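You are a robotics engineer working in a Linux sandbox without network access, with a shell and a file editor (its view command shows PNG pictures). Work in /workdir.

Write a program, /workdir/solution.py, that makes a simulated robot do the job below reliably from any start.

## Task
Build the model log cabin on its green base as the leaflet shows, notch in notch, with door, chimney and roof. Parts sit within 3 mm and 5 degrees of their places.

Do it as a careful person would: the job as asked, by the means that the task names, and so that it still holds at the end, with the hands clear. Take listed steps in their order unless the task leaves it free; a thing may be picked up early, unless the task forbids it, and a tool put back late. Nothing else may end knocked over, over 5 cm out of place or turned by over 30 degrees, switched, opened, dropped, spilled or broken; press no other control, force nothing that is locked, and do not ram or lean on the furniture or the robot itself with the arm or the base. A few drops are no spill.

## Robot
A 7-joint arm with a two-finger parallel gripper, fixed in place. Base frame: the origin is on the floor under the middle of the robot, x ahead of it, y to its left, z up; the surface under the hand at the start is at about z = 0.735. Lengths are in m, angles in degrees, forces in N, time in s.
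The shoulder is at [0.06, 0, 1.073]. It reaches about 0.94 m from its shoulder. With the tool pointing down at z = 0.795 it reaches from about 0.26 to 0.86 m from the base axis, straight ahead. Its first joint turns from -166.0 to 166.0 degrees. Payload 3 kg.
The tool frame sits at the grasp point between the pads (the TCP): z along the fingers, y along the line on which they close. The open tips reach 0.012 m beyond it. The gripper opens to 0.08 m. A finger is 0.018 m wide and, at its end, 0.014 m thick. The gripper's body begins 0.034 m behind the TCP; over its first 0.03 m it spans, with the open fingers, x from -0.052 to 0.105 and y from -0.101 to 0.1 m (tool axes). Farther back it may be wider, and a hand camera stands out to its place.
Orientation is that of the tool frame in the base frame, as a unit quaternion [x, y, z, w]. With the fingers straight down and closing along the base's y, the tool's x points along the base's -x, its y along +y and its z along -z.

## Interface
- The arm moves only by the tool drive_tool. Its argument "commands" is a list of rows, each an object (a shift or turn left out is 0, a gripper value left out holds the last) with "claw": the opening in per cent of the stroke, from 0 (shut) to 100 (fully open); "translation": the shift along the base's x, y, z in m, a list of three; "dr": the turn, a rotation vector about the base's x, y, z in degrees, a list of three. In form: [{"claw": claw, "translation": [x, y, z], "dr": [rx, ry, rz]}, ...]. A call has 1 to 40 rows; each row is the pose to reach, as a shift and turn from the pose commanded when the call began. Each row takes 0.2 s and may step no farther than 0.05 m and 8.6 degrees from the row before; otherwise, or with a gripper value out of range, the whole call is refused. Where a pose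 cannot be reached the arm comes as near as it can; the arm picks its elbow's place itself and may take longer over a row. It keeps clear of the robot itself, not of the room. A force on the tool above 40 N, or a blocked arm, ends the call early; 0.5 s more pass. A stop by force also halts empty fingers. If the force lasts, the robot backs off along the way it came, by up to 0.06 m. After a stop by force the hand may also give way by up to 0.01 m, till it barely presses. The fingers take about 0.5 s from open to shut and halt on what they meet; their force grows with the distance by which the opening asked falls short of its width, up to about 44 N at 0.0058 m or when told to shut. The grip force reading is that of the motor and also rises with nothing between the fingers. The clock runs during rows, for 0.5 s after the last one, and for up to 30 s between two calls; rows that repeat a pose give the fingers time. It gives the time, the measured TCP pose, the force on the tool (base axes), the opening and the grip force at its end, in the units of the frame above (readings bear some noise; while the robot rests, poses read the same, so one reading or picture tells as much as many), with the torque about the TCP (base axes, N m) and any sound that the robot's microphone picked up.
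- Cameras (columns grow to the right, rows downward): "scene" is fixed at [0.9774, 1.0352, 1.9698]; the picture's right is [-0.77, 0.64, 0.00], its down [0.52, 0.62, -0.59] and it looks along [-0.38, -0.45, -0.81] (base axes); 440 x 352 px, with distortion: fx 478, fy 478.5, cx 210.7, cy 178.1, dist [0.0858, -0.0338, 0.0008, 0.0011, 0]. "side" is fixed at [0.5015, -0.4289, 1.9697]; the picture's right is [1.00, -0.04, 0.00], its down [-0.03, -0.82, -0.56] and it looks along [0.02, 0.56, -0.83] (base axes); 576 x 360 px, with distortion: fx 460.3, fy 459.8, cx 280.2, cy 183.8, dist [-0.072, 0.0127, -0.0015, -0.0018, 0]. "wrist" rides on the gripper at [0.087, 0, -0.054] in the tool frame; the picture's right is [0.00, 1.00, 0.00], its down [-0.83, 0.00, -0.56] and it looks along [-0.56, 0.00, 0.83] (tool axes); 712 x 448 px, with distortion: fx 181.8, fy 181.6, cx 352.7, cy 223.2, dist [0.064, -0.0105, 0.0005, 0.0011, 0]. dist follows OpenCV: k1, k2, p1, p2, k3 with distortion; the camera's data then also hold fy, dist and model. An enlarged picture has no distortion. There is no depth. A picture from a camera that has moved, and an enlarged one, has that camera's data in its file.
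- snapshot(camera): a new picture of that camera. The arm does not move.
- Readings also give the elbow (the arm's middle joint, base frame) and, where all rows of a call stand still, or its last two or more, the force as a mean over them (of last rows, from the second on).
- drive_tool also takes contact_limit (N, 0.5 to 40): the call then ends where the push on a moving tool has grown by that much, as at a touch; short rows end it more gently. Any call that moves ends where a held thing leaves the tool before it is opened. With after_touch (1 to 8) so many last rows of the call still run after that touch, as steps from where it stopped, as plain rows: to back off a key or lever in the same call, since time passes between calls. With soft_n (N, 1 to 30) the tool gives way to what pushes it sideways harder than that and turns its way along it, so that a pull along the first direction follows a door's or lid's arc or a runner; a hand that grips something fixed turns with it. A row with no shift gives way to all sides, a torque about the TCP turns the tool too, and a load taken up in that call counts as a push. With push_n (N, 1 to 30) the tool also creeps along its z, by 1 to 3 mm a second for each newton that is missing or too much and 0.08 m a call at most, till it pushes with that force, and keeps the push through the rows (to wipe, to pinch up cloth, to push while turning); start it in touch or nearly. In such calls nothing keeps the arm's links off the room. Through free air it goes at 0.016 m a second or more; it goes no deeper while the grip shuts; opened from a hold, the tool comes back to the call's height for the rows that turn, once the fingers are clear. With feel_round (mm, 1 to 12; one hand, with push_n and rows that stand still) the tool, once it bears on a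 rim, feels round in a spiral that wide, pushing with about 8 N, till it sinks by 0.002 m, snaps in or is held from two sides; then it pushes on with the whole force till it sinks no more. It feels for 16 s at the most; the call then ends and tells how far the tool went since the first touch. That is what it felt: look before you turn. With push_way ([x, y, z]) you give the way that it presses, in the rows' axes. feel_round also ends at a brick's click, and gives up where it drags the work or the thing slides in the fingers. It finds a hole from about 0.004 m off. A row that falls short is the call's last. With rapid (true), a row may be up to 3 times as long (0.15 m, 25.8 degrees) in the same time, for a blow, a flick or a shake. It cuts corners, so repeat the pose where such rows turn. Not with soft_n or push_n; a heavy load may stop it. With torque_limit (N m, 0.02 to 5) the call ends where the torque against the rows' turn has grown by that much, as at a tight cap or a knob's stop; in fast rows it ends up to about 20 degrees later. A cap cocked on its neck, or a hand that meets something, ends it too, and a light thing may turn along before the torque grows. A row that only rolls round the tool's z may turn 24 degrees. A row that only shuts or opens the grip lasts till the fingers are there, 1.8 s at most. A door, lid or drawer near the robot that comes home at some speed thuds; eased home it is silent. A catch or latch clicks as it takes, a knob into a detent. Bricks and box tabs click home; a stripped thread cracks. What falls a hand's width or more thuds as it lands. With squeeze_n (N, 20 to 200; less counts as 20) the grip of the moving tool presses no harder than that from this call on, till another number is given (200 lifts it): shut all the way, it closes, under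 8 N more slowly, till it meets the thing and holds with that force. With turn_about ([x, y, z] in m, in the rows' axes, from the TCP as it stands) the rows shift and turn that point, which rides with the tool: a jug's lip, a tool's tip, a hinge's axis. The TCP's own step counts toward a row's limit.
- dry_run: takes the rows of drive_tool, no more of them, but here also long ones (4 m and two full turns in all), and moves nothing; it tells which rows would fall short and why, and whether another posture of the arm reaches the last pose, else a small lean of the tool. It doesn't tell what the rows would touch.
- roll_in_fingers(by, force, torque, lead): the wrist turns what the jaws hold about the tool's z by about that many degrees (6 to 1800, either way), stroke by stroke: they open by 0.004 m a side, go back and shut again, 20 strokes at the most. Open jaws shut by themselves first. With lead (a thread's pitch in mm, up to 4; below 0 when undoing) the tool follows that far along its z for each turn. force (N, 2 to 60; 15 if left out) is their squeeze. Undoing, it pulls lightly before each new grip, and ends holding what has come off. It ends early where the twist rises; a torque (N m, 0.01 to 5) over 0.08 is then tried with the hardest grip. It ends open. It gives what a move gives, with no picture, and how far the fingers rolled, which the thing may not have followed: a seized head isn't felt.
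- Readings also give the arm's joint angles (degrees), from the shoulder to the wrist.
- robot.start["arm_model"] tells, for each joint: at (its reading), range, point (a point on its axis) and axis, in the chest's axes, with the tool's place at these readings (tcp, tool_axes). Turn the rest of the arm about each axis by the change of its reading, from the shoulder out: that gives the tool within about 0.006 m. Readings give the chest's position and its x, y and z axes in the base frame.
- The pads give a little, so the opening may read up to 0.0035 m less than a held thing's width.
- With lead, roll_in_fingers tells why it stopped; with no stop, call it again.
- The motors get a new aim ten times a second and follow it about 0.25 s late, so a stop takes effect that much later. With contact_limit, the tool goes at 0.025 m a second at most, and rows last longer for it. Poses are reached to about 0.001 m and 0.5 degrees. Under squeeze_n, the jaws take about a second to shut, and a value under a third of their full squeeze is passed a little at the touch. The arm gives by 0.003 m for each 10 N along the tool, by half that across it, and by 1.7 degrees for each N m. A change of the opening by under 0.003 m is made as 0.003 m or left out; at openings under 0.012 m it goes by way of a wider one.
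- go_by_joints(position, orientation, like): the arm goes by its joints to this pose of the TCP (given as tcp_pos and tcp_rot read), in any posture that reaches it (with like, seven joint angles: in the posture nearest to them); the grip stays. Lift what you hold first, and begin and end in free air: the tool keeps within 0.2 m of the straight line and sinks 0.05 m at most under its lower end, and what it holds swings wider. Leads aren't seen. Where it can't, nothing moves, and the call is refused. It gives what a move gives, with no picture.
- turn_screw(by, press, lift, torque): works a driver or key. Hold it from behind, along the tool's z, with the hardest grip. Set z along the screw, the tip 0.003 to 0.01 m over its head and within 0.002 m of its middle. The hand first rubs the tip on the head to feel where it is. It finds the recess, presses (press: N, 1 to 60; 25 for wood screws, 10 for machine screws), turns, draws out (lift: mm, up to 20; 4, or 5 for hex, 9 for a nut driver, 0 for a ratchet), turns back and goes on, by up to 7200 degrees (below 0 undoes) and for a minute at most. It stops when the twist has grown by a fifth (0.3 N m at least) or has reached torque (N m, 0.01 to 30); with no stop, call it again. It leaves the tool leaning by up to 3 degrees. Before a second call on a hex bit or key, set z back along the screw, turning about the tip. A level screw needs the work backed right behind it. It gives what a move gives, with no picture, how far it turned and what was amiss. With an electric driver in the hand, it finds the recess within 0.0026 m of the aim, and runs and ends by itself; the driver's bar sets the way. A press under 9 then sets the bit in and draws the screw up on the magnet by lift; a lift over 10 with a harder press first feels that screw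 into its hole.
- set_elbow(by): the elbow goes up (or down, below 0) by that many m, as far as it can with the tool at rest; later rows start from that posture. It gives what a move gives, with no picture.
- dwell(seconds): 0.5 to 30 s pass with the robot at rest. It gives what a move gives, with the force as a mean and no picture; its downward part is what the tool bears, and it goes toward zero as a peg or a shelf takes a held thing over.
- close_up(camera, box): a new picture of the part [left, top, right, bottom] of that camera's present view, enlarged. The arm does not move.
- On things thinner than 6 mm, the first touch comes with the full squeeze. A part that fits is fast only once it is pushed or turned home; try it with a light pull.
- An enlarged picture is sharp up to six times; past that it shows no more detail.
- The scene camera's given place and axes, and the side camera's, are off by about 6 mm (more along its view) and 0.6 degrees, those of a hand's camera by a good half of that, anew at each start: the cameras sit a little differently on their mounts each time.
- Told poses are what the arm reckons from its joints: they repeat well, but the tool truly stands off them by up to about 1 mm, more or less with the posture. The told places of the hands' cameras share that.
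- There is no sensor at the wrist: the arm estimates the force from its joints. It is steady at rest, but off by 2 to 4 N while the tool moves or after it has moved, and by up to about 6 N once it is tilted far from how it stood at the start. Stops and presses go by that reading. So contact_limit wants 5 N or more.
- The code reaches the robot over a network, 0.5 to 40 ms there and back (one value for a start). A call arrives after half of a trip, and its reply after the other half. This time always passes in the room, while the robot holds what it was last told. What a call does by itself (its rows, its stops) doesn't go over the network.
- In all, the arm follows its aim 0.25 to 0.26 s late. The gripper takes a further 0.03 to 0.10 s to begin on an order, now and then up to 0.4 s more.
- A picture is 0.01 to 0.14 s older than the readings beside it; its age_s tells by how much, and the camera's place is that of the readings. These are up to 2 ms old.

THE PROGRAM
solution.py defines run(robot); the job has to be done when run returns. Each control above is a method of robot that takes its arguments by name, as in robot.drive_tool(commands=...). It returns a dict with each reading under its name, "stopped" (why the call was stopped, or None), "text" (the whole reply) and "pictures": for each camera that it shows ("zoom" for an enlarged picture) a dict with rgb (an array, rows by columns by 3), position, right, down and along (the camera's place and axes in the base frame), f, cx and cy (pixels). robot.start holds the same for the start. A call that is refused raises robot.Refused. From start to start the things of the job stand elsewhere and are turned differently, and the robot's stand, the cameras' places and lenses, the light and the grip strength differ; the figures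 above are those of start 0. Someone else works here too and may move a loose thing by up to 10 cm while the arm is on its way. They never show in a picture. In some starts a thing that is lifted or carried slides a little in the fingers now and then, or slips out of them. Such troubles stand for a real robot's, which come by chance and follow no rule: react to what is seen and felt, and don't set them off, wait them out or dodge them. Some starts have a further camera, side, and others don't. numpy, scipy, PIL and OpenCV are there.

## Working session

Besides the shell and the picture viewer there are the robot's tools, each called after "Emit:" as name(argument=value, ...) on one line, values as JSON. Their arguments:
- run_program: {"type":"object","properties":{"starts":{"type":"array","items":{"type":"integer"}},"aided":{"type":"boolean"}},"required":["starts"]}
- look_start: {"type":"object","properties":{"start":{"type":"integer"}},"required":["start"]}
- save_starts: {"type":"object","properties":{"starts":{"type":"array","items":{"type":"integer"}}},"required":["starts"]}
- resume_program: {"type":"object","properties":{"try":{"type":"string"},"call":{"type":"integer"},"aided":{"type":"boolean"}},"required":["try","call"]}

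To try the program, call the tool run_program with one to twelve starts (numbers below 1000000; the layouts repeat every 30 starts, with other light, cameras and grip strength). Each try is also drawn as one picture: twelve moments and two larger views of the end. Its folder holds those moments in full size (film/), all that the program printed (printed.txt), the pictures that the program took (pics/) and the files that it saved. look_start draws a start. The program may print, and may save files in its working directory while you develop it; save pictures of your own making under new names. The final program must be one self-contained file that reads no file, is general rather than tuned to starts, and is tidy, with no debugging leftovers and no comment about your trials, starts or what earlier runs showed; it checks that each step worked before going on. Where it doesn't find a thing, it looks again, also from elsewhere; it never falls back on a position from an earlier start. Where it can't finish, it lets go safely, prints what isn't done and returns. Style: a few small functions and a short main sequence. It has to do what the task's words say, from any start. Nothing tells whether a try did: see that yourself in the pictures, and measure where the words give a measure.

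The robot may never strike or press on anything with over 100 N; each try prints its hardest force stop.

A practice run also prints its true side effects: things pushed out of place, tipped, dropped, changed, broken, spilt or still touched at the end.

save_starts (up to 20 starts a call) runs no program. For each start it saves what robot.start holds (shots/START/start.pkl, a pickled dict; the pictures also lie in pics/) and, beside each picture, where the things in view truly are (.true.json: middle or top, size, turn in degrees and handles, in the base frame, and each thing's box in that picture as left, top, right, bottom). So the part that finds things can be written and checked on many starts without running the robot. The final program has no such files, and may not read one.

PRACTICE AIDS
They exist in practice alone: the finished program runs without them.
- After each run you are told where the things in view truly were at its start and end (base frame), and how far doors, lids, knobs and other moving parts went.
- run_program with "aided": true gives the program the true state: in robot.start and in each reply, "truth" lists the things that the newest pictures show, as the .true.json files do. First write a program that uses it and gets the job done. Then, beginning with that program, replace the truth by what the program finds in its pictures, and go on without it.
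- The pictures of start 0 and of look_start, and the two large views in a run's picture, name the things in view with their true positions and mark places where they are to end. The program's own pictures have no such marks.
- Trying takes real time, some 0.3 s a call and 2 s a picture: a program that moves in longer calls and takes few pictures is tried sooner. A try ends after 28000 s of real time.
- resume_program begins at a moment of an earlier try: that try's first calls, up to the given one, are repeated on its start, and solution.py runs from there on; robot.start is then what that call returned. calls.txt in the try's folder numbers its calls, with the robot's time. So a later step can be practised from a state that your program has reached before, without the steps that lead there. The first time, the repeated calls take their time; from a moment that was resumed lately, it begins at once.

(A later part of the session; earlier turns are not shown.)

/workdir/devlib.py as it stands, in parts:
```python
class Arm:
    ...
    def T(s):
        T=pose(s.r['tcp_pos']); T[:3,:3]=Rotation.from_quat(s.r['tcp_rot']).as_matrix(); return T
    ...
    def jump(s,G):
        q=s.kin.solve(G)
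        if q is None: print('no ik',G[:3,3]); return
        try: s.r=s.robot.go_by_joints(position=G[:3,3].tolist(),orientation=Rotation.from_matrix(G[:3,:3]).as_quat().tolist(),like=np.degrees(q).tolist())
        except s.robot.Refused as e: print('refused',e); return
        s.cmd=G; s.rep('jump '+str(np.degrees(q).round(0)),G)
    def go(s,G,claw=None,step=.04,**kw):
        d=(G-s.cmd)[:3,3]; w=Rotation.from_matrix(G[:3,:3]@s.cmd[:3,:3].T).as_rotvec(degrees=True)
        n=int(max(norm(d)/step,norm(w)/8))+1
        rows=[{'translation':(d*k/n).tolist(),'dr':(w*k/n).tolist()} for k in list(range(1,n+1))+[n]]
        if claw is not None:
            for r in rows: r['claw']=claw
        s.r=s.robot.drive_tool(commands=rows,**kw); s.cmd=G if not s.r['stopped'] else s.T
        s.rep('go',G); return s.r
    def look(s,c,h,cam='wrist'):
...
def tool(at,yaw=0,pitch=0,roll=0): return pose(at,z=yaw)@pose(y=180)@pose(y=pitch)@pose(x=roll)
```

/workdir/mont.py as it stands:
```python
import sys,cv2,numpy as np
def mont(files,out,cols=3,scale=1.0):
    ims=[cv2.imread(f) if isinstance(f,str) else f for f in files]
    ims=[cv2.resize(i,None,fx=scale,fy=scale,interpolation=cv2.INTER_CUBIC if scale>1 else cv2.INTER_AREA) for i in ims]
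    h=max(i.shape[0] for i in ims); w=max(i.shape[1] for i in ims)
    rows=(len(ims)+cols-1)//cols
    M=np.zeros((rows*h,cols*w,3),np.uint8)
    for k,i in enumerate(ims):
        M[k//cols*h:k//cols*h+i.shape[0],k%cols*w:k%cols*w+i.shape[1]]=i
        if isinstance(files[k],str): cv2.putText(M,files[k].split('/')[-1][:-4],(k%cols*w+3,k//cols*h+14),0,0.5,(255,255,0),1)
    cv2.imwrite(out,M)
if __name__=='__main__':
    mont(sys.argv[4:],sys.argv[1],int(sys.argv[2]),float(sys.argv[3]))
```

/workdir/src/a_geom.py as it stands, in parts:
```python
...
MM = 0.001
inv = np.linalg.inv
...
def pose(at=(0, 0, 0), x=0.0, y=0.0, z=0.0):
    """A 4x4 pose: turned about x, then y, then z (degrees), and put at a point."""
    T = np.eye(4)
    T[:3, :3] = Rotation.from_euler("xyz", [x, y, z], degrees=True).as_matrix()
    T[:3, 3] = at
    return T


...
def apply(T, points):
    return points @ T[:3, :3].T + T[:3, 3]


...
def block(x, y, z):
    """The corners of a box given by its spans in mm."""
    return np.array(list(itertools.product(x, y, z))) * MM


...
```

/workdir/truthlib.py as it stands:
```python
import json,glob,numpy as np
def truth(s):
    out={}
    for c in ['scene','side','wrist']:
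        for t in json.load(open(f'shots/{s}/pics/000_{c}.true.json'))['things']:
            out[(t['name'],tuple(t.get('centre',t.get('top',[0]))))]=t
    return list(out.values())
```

View /workdir/tmp/m.png

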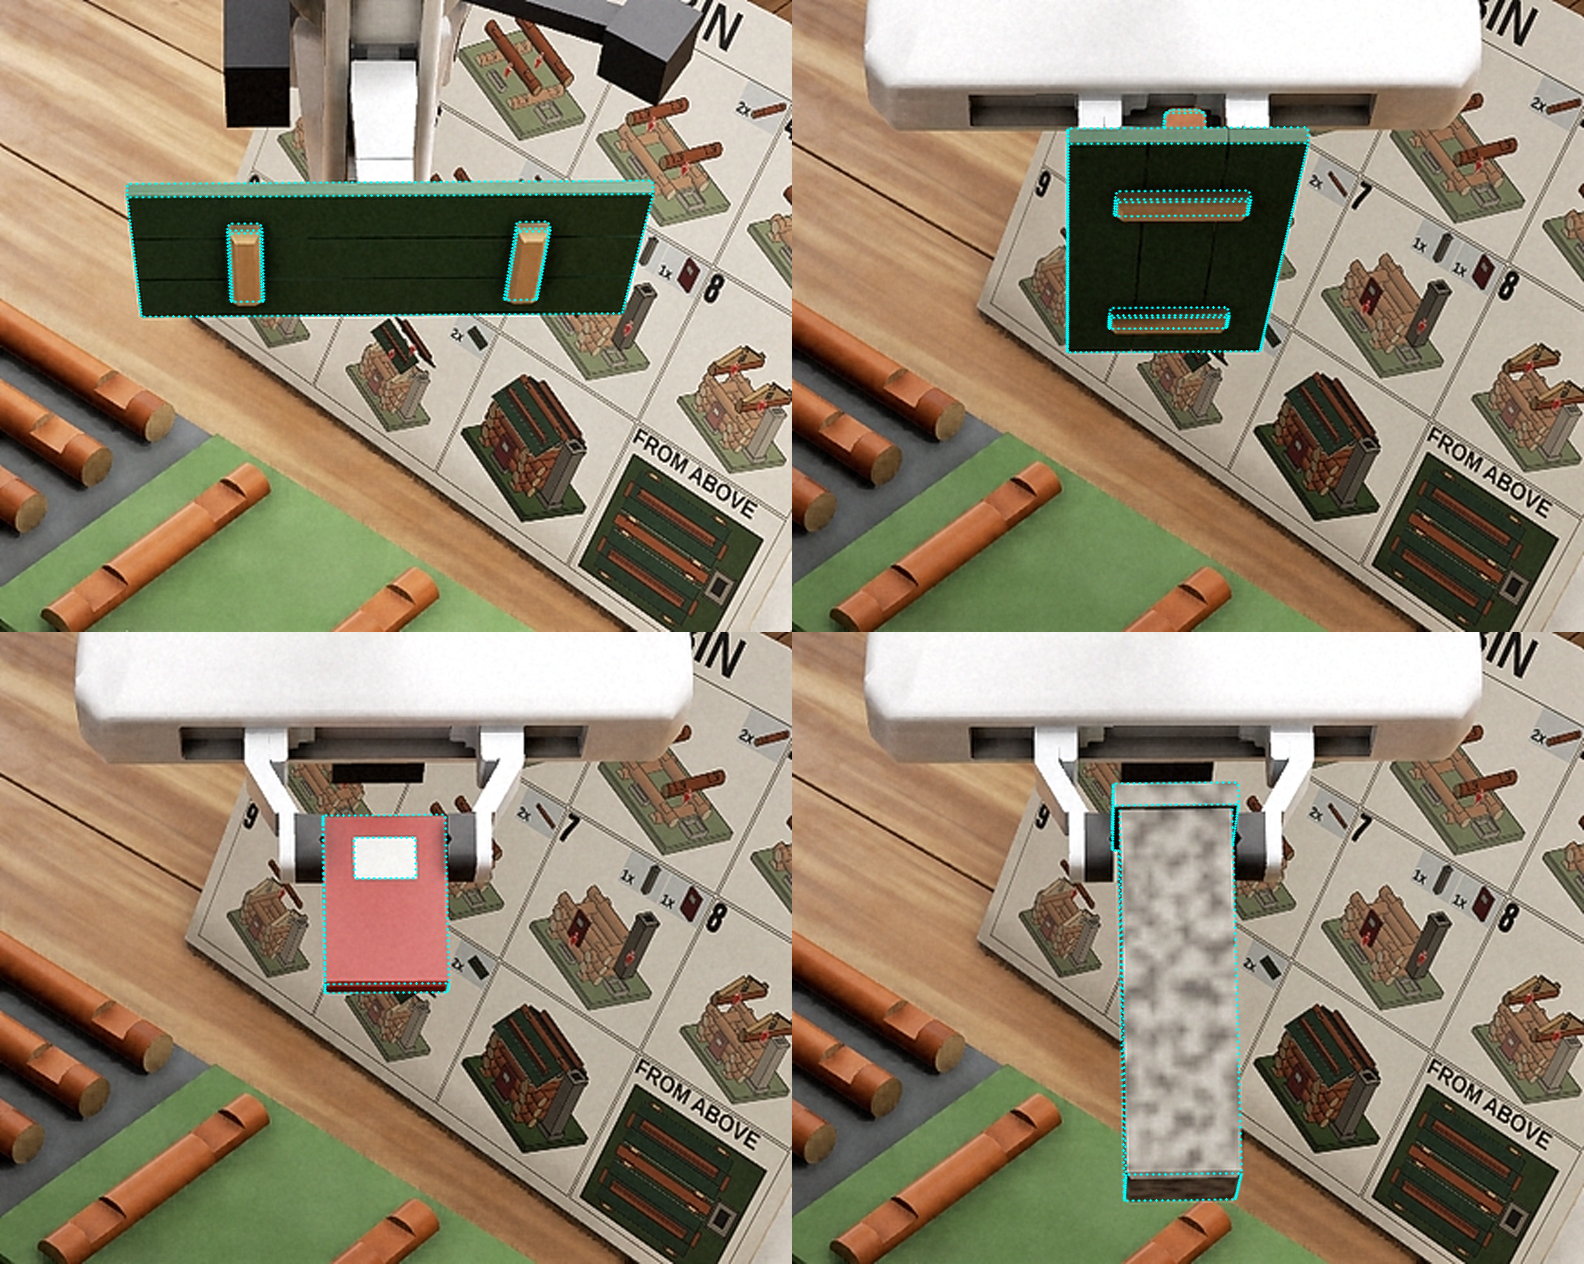

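View /workdir/tmp/m2.png

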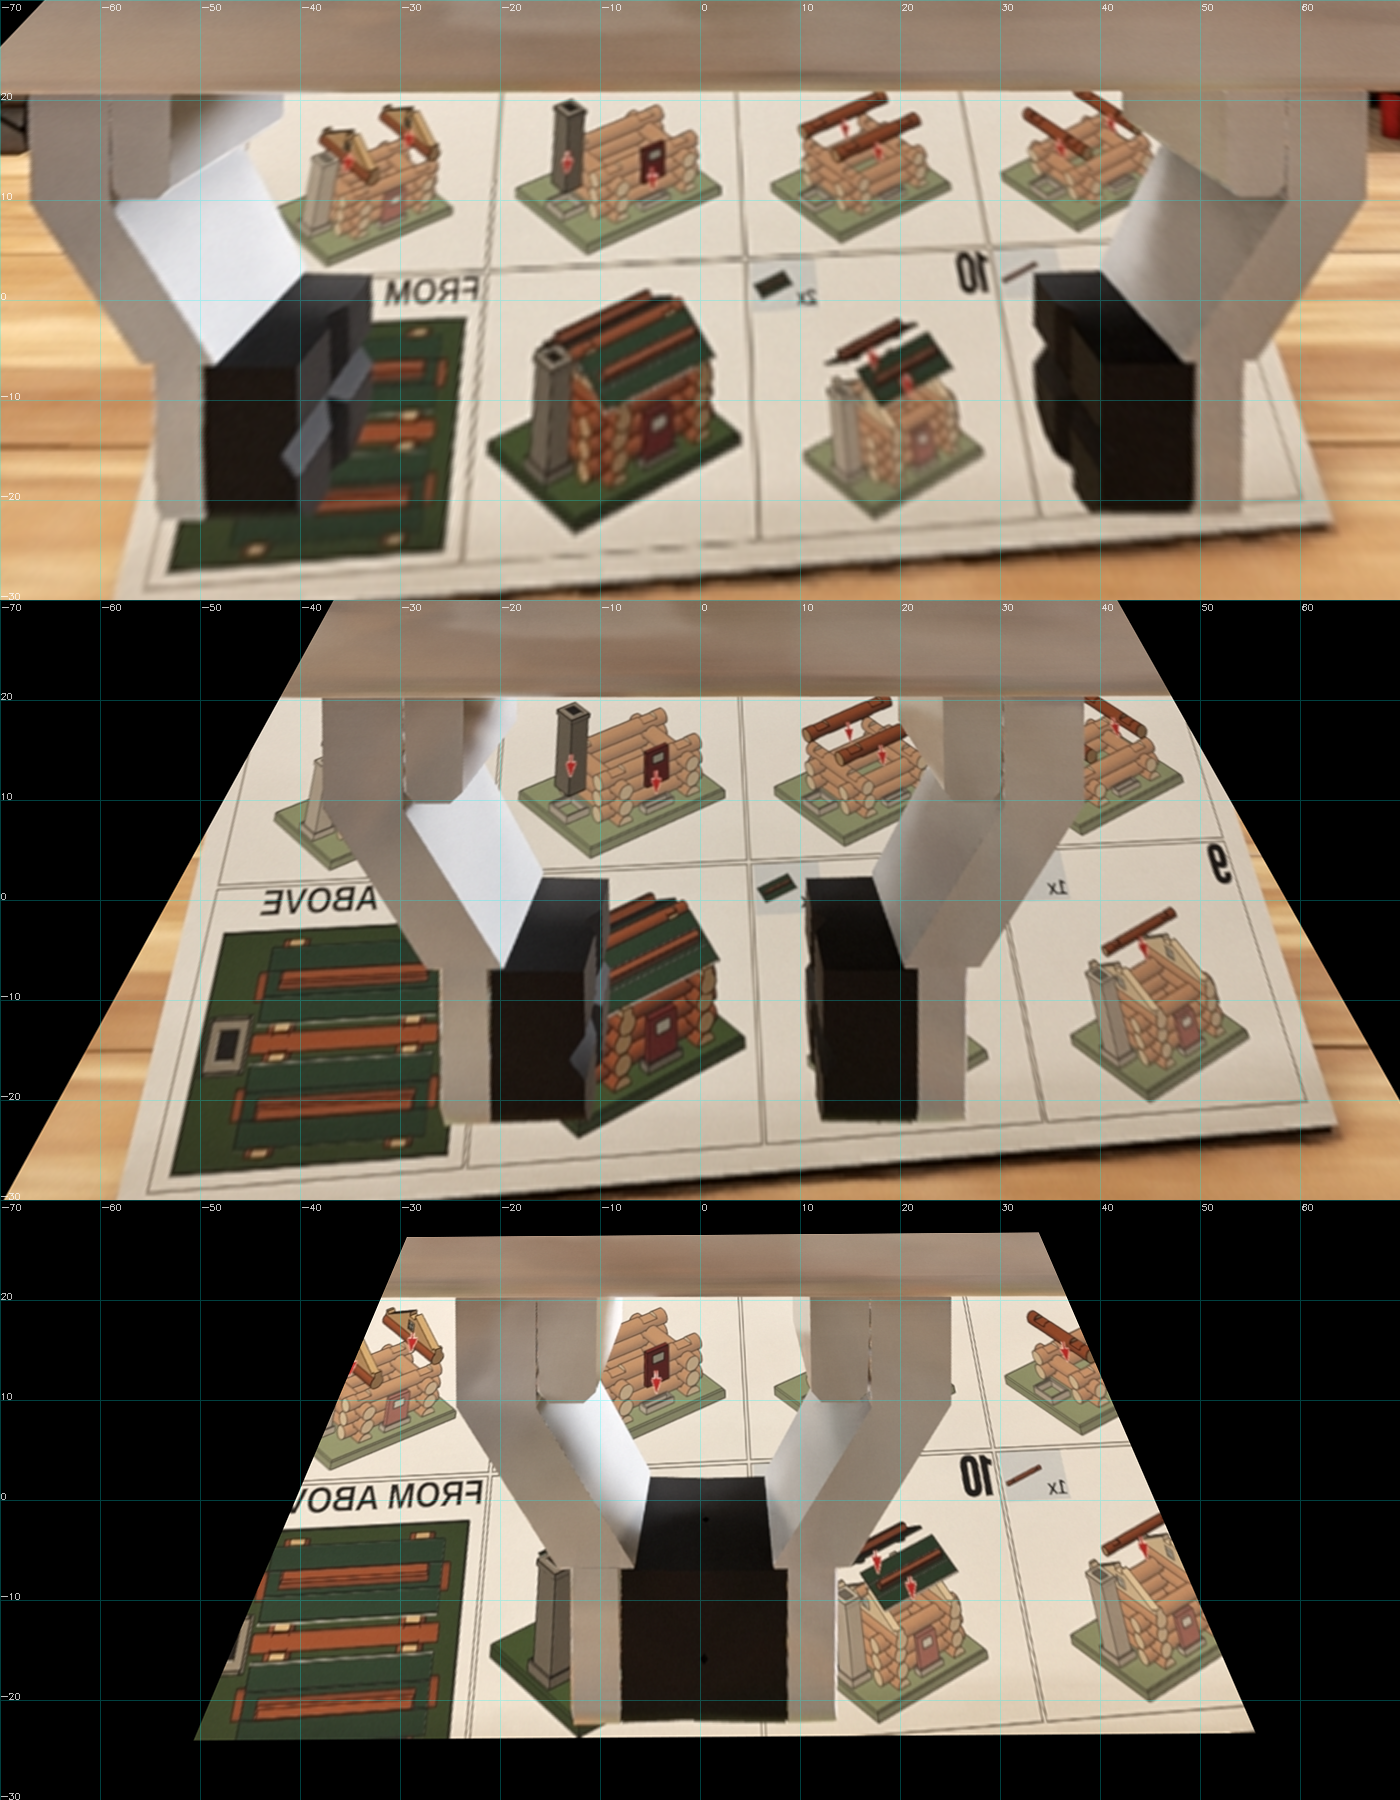

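```bash
cd /workdir && cat > t5.py <<'E'
from truthlib import *
import cv2
im=np.full((1500,1100,3),255,np.uint8)
P=lambda x,y:(int((x+.1)*1000),int((1.0-y)*1000))
col={'long toy log':(0,0,255),'short toy log':(0,128,255),'toy gable':(0,200,200),'toy roof panel':(0,100,0),'toy ridge pole':(255,0,0),'model cabin base':(0,255,0)}
for s in range(30):
    for t in truth(s):
        c=t['centre']; a=np.radians(t['yaw']); d=np.array([np.cos(a),np.sin(a)])*t['size'][0]/2
        cv2.line(im,P(c[0]-d[0],c[1]-d[1]),P(c[0]+d[0],c[1]+d[1]),col[t['name']],2 if 'base' in t['name'] else 1)
        if 'base' in t['name']: print(s,c,t['yaw'],end=' | ')
for r in (.2,.4,.6,.8): cv2.circle(im,P(.06,0),int(r*1000),(0,0,0),1)
cv2.imwrite('tmp/m.png',cv2.resize(im,None,fx=.6,fy=.6,interpolation=cv2.INTER_AREA))
E
python3 t5.py; python3 mont.py tmp/m2.png 5 0.7 $(for s in 0 1 2 4 5 7 10 12 18 22 24 26 28 29 15; do echo shots/$s/pics/000_scene.png; done)
```

```text
0 [0.541, 0.418, 0.759] -45.0 | 1 [0.541, 0.348, 0.759] -45.0 | 2 [0.429, 0.462, 0.759] -46.0 | 3 [0.528, 0.063, 0.759] -90.0 | 4 [0.541, 0.418, 0.759] -45.0 | 5 [0.399, 0.489, 0.759] -45.0 | 6 [0.47, 0.418, 0.759] -45.0 | 7 [0.367, 0.447, 0.759] -45.0 | 8 [0.404, 0.41, 0.759] -45.0 | 9 [0.505, 0.454, 0.759] -45.0 | 10 [0.47, 0.418, 0.759] -45.0 | 11 [0.505, 0.454, 0.759] -45.0 | 12 [0.541, 0.489, 0.759] -45.0 | 13 [0.47, 0.489, 0.759] -45.0 | 14 [0.541, 0.348, 0.759] -45.0 | 15 [0.505, 0.383, 0.759] -45.0 | 16 [0.678, -0.087, 0.759] -90.0 | 17 [0.528, 0.013, 0.759] -90.0 | 18 [0.472, 0.415, 0.759] -45.0 | 19 [0.47, 0.348, 0.759] -45.0 | 20 [0.541, 0.418, 0.759] -45.0 | 21 [0.541, 0.348, 0.759] -45.0 | 22 [0.434, 0.383, 0.759] -45.0 | 23 [0.47, 0.418, 0.759] -45.0 | 24 [0.528, 0.013, 0.759] -90.0 | 25 [0.364, 0.454, 0.759] -45.0 |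 26 [0.505, 0.312, 0.759] -45.0 | 27 [0.505, 0.383, 0.759] -45.0 | 28 [0.434, 0.383, 0.759] -45.0 | 29 [0.528, -0.137, 0.759] -90.0 | 
```

View /workdir/tmp/m.png

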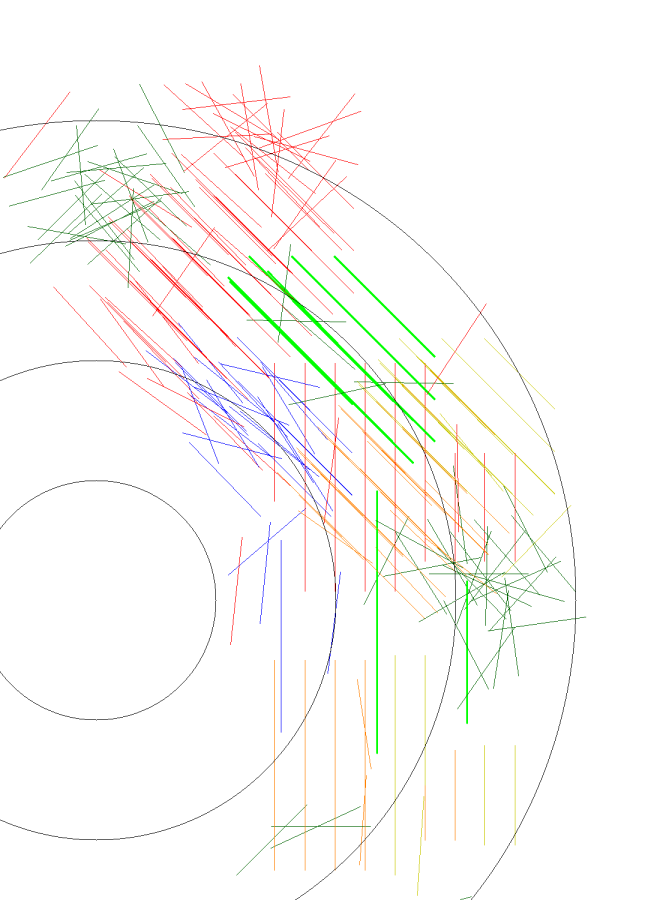

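View /workdir/tmp/m2.png

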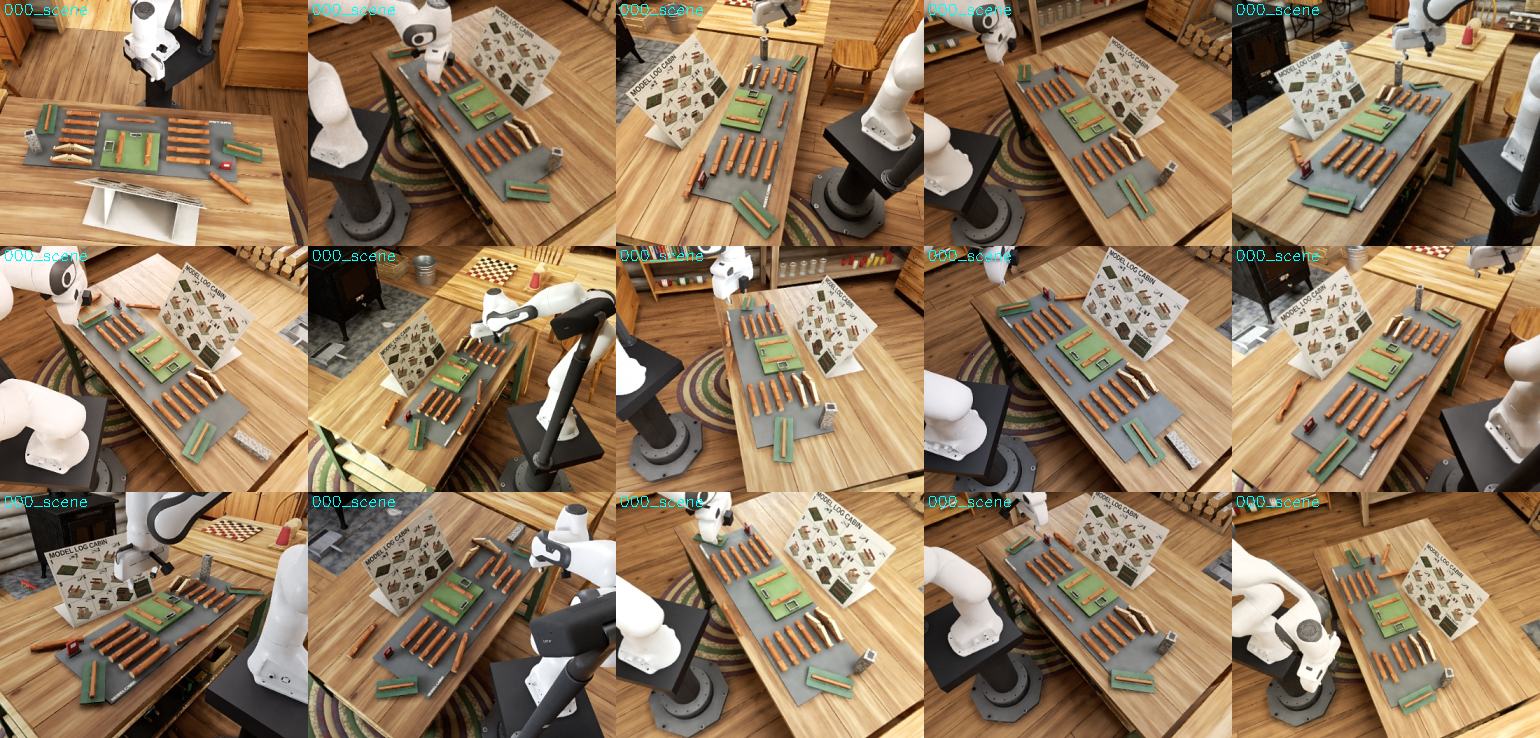

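```bash
cd /workdir && cat > exp10.py <<'E'
def run(robot):
    a=Arm(robot)
    b=[t for t in robot.start['truth'] if 'base' in t['name']][0]
    B=pose((*b['centre'][:2],.762),z=b['yaw'])@pose((-.0135,0,0))
    h,w=robot.start['pictures']['scene']['rgb'].shape[:2]
    robot.close_up(camera='scene',box=[0,0,w-1,h-1])
    a.go(pose((0,0,1.13-a.cmd[2,3]))@a.cmd)
    def box(x,y,z):
        w=robot.start['pictures']['wrist']; C=a.T@a.cam
        q=apply(inv(C)@B,block(x,y,z))
        uv=cv2.projectPoints(q,np.zeros(3),np.zeros(3),np.array([[w['f'],0,w['cx']],[0,w['fy'],w['cy']],[0,0,1]]),w['dist'])[0][:,0]
        H,W=w['rgb'].shape[:2]
        box=np.clip(np.r_[uv.min(0),uv.max(0)],0,[W-1,H-1,W-1,H-1])
        robot.close_up(camera='wrist',box=[int(v) for v in box])
    for x in (-340,340,0):
        a.jump(B@tool((x*MM,-.09,.37),90))
        box((x-260,x+260),(-300,20),(-20,)); box((x-280,x+280),(-60,300),(-20,60 if x else 280))
    for yaw in (0,180,90):
        a.jump(B@tool((0.013,-.03,.17),yaw)@pose((-.03,0,0))); box((-115,142),(-100,100),(-18,10))
    a.look(a.T[:3,3]+[0,0,.003],[.03,.03,.01])
    robot.close_up(camera='wrist',box=[235,240,470,340])
E
cat src/a_geom.py src/d_kin.py devlib.py exp10.py > solution.py
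```

```text
(no output)
```

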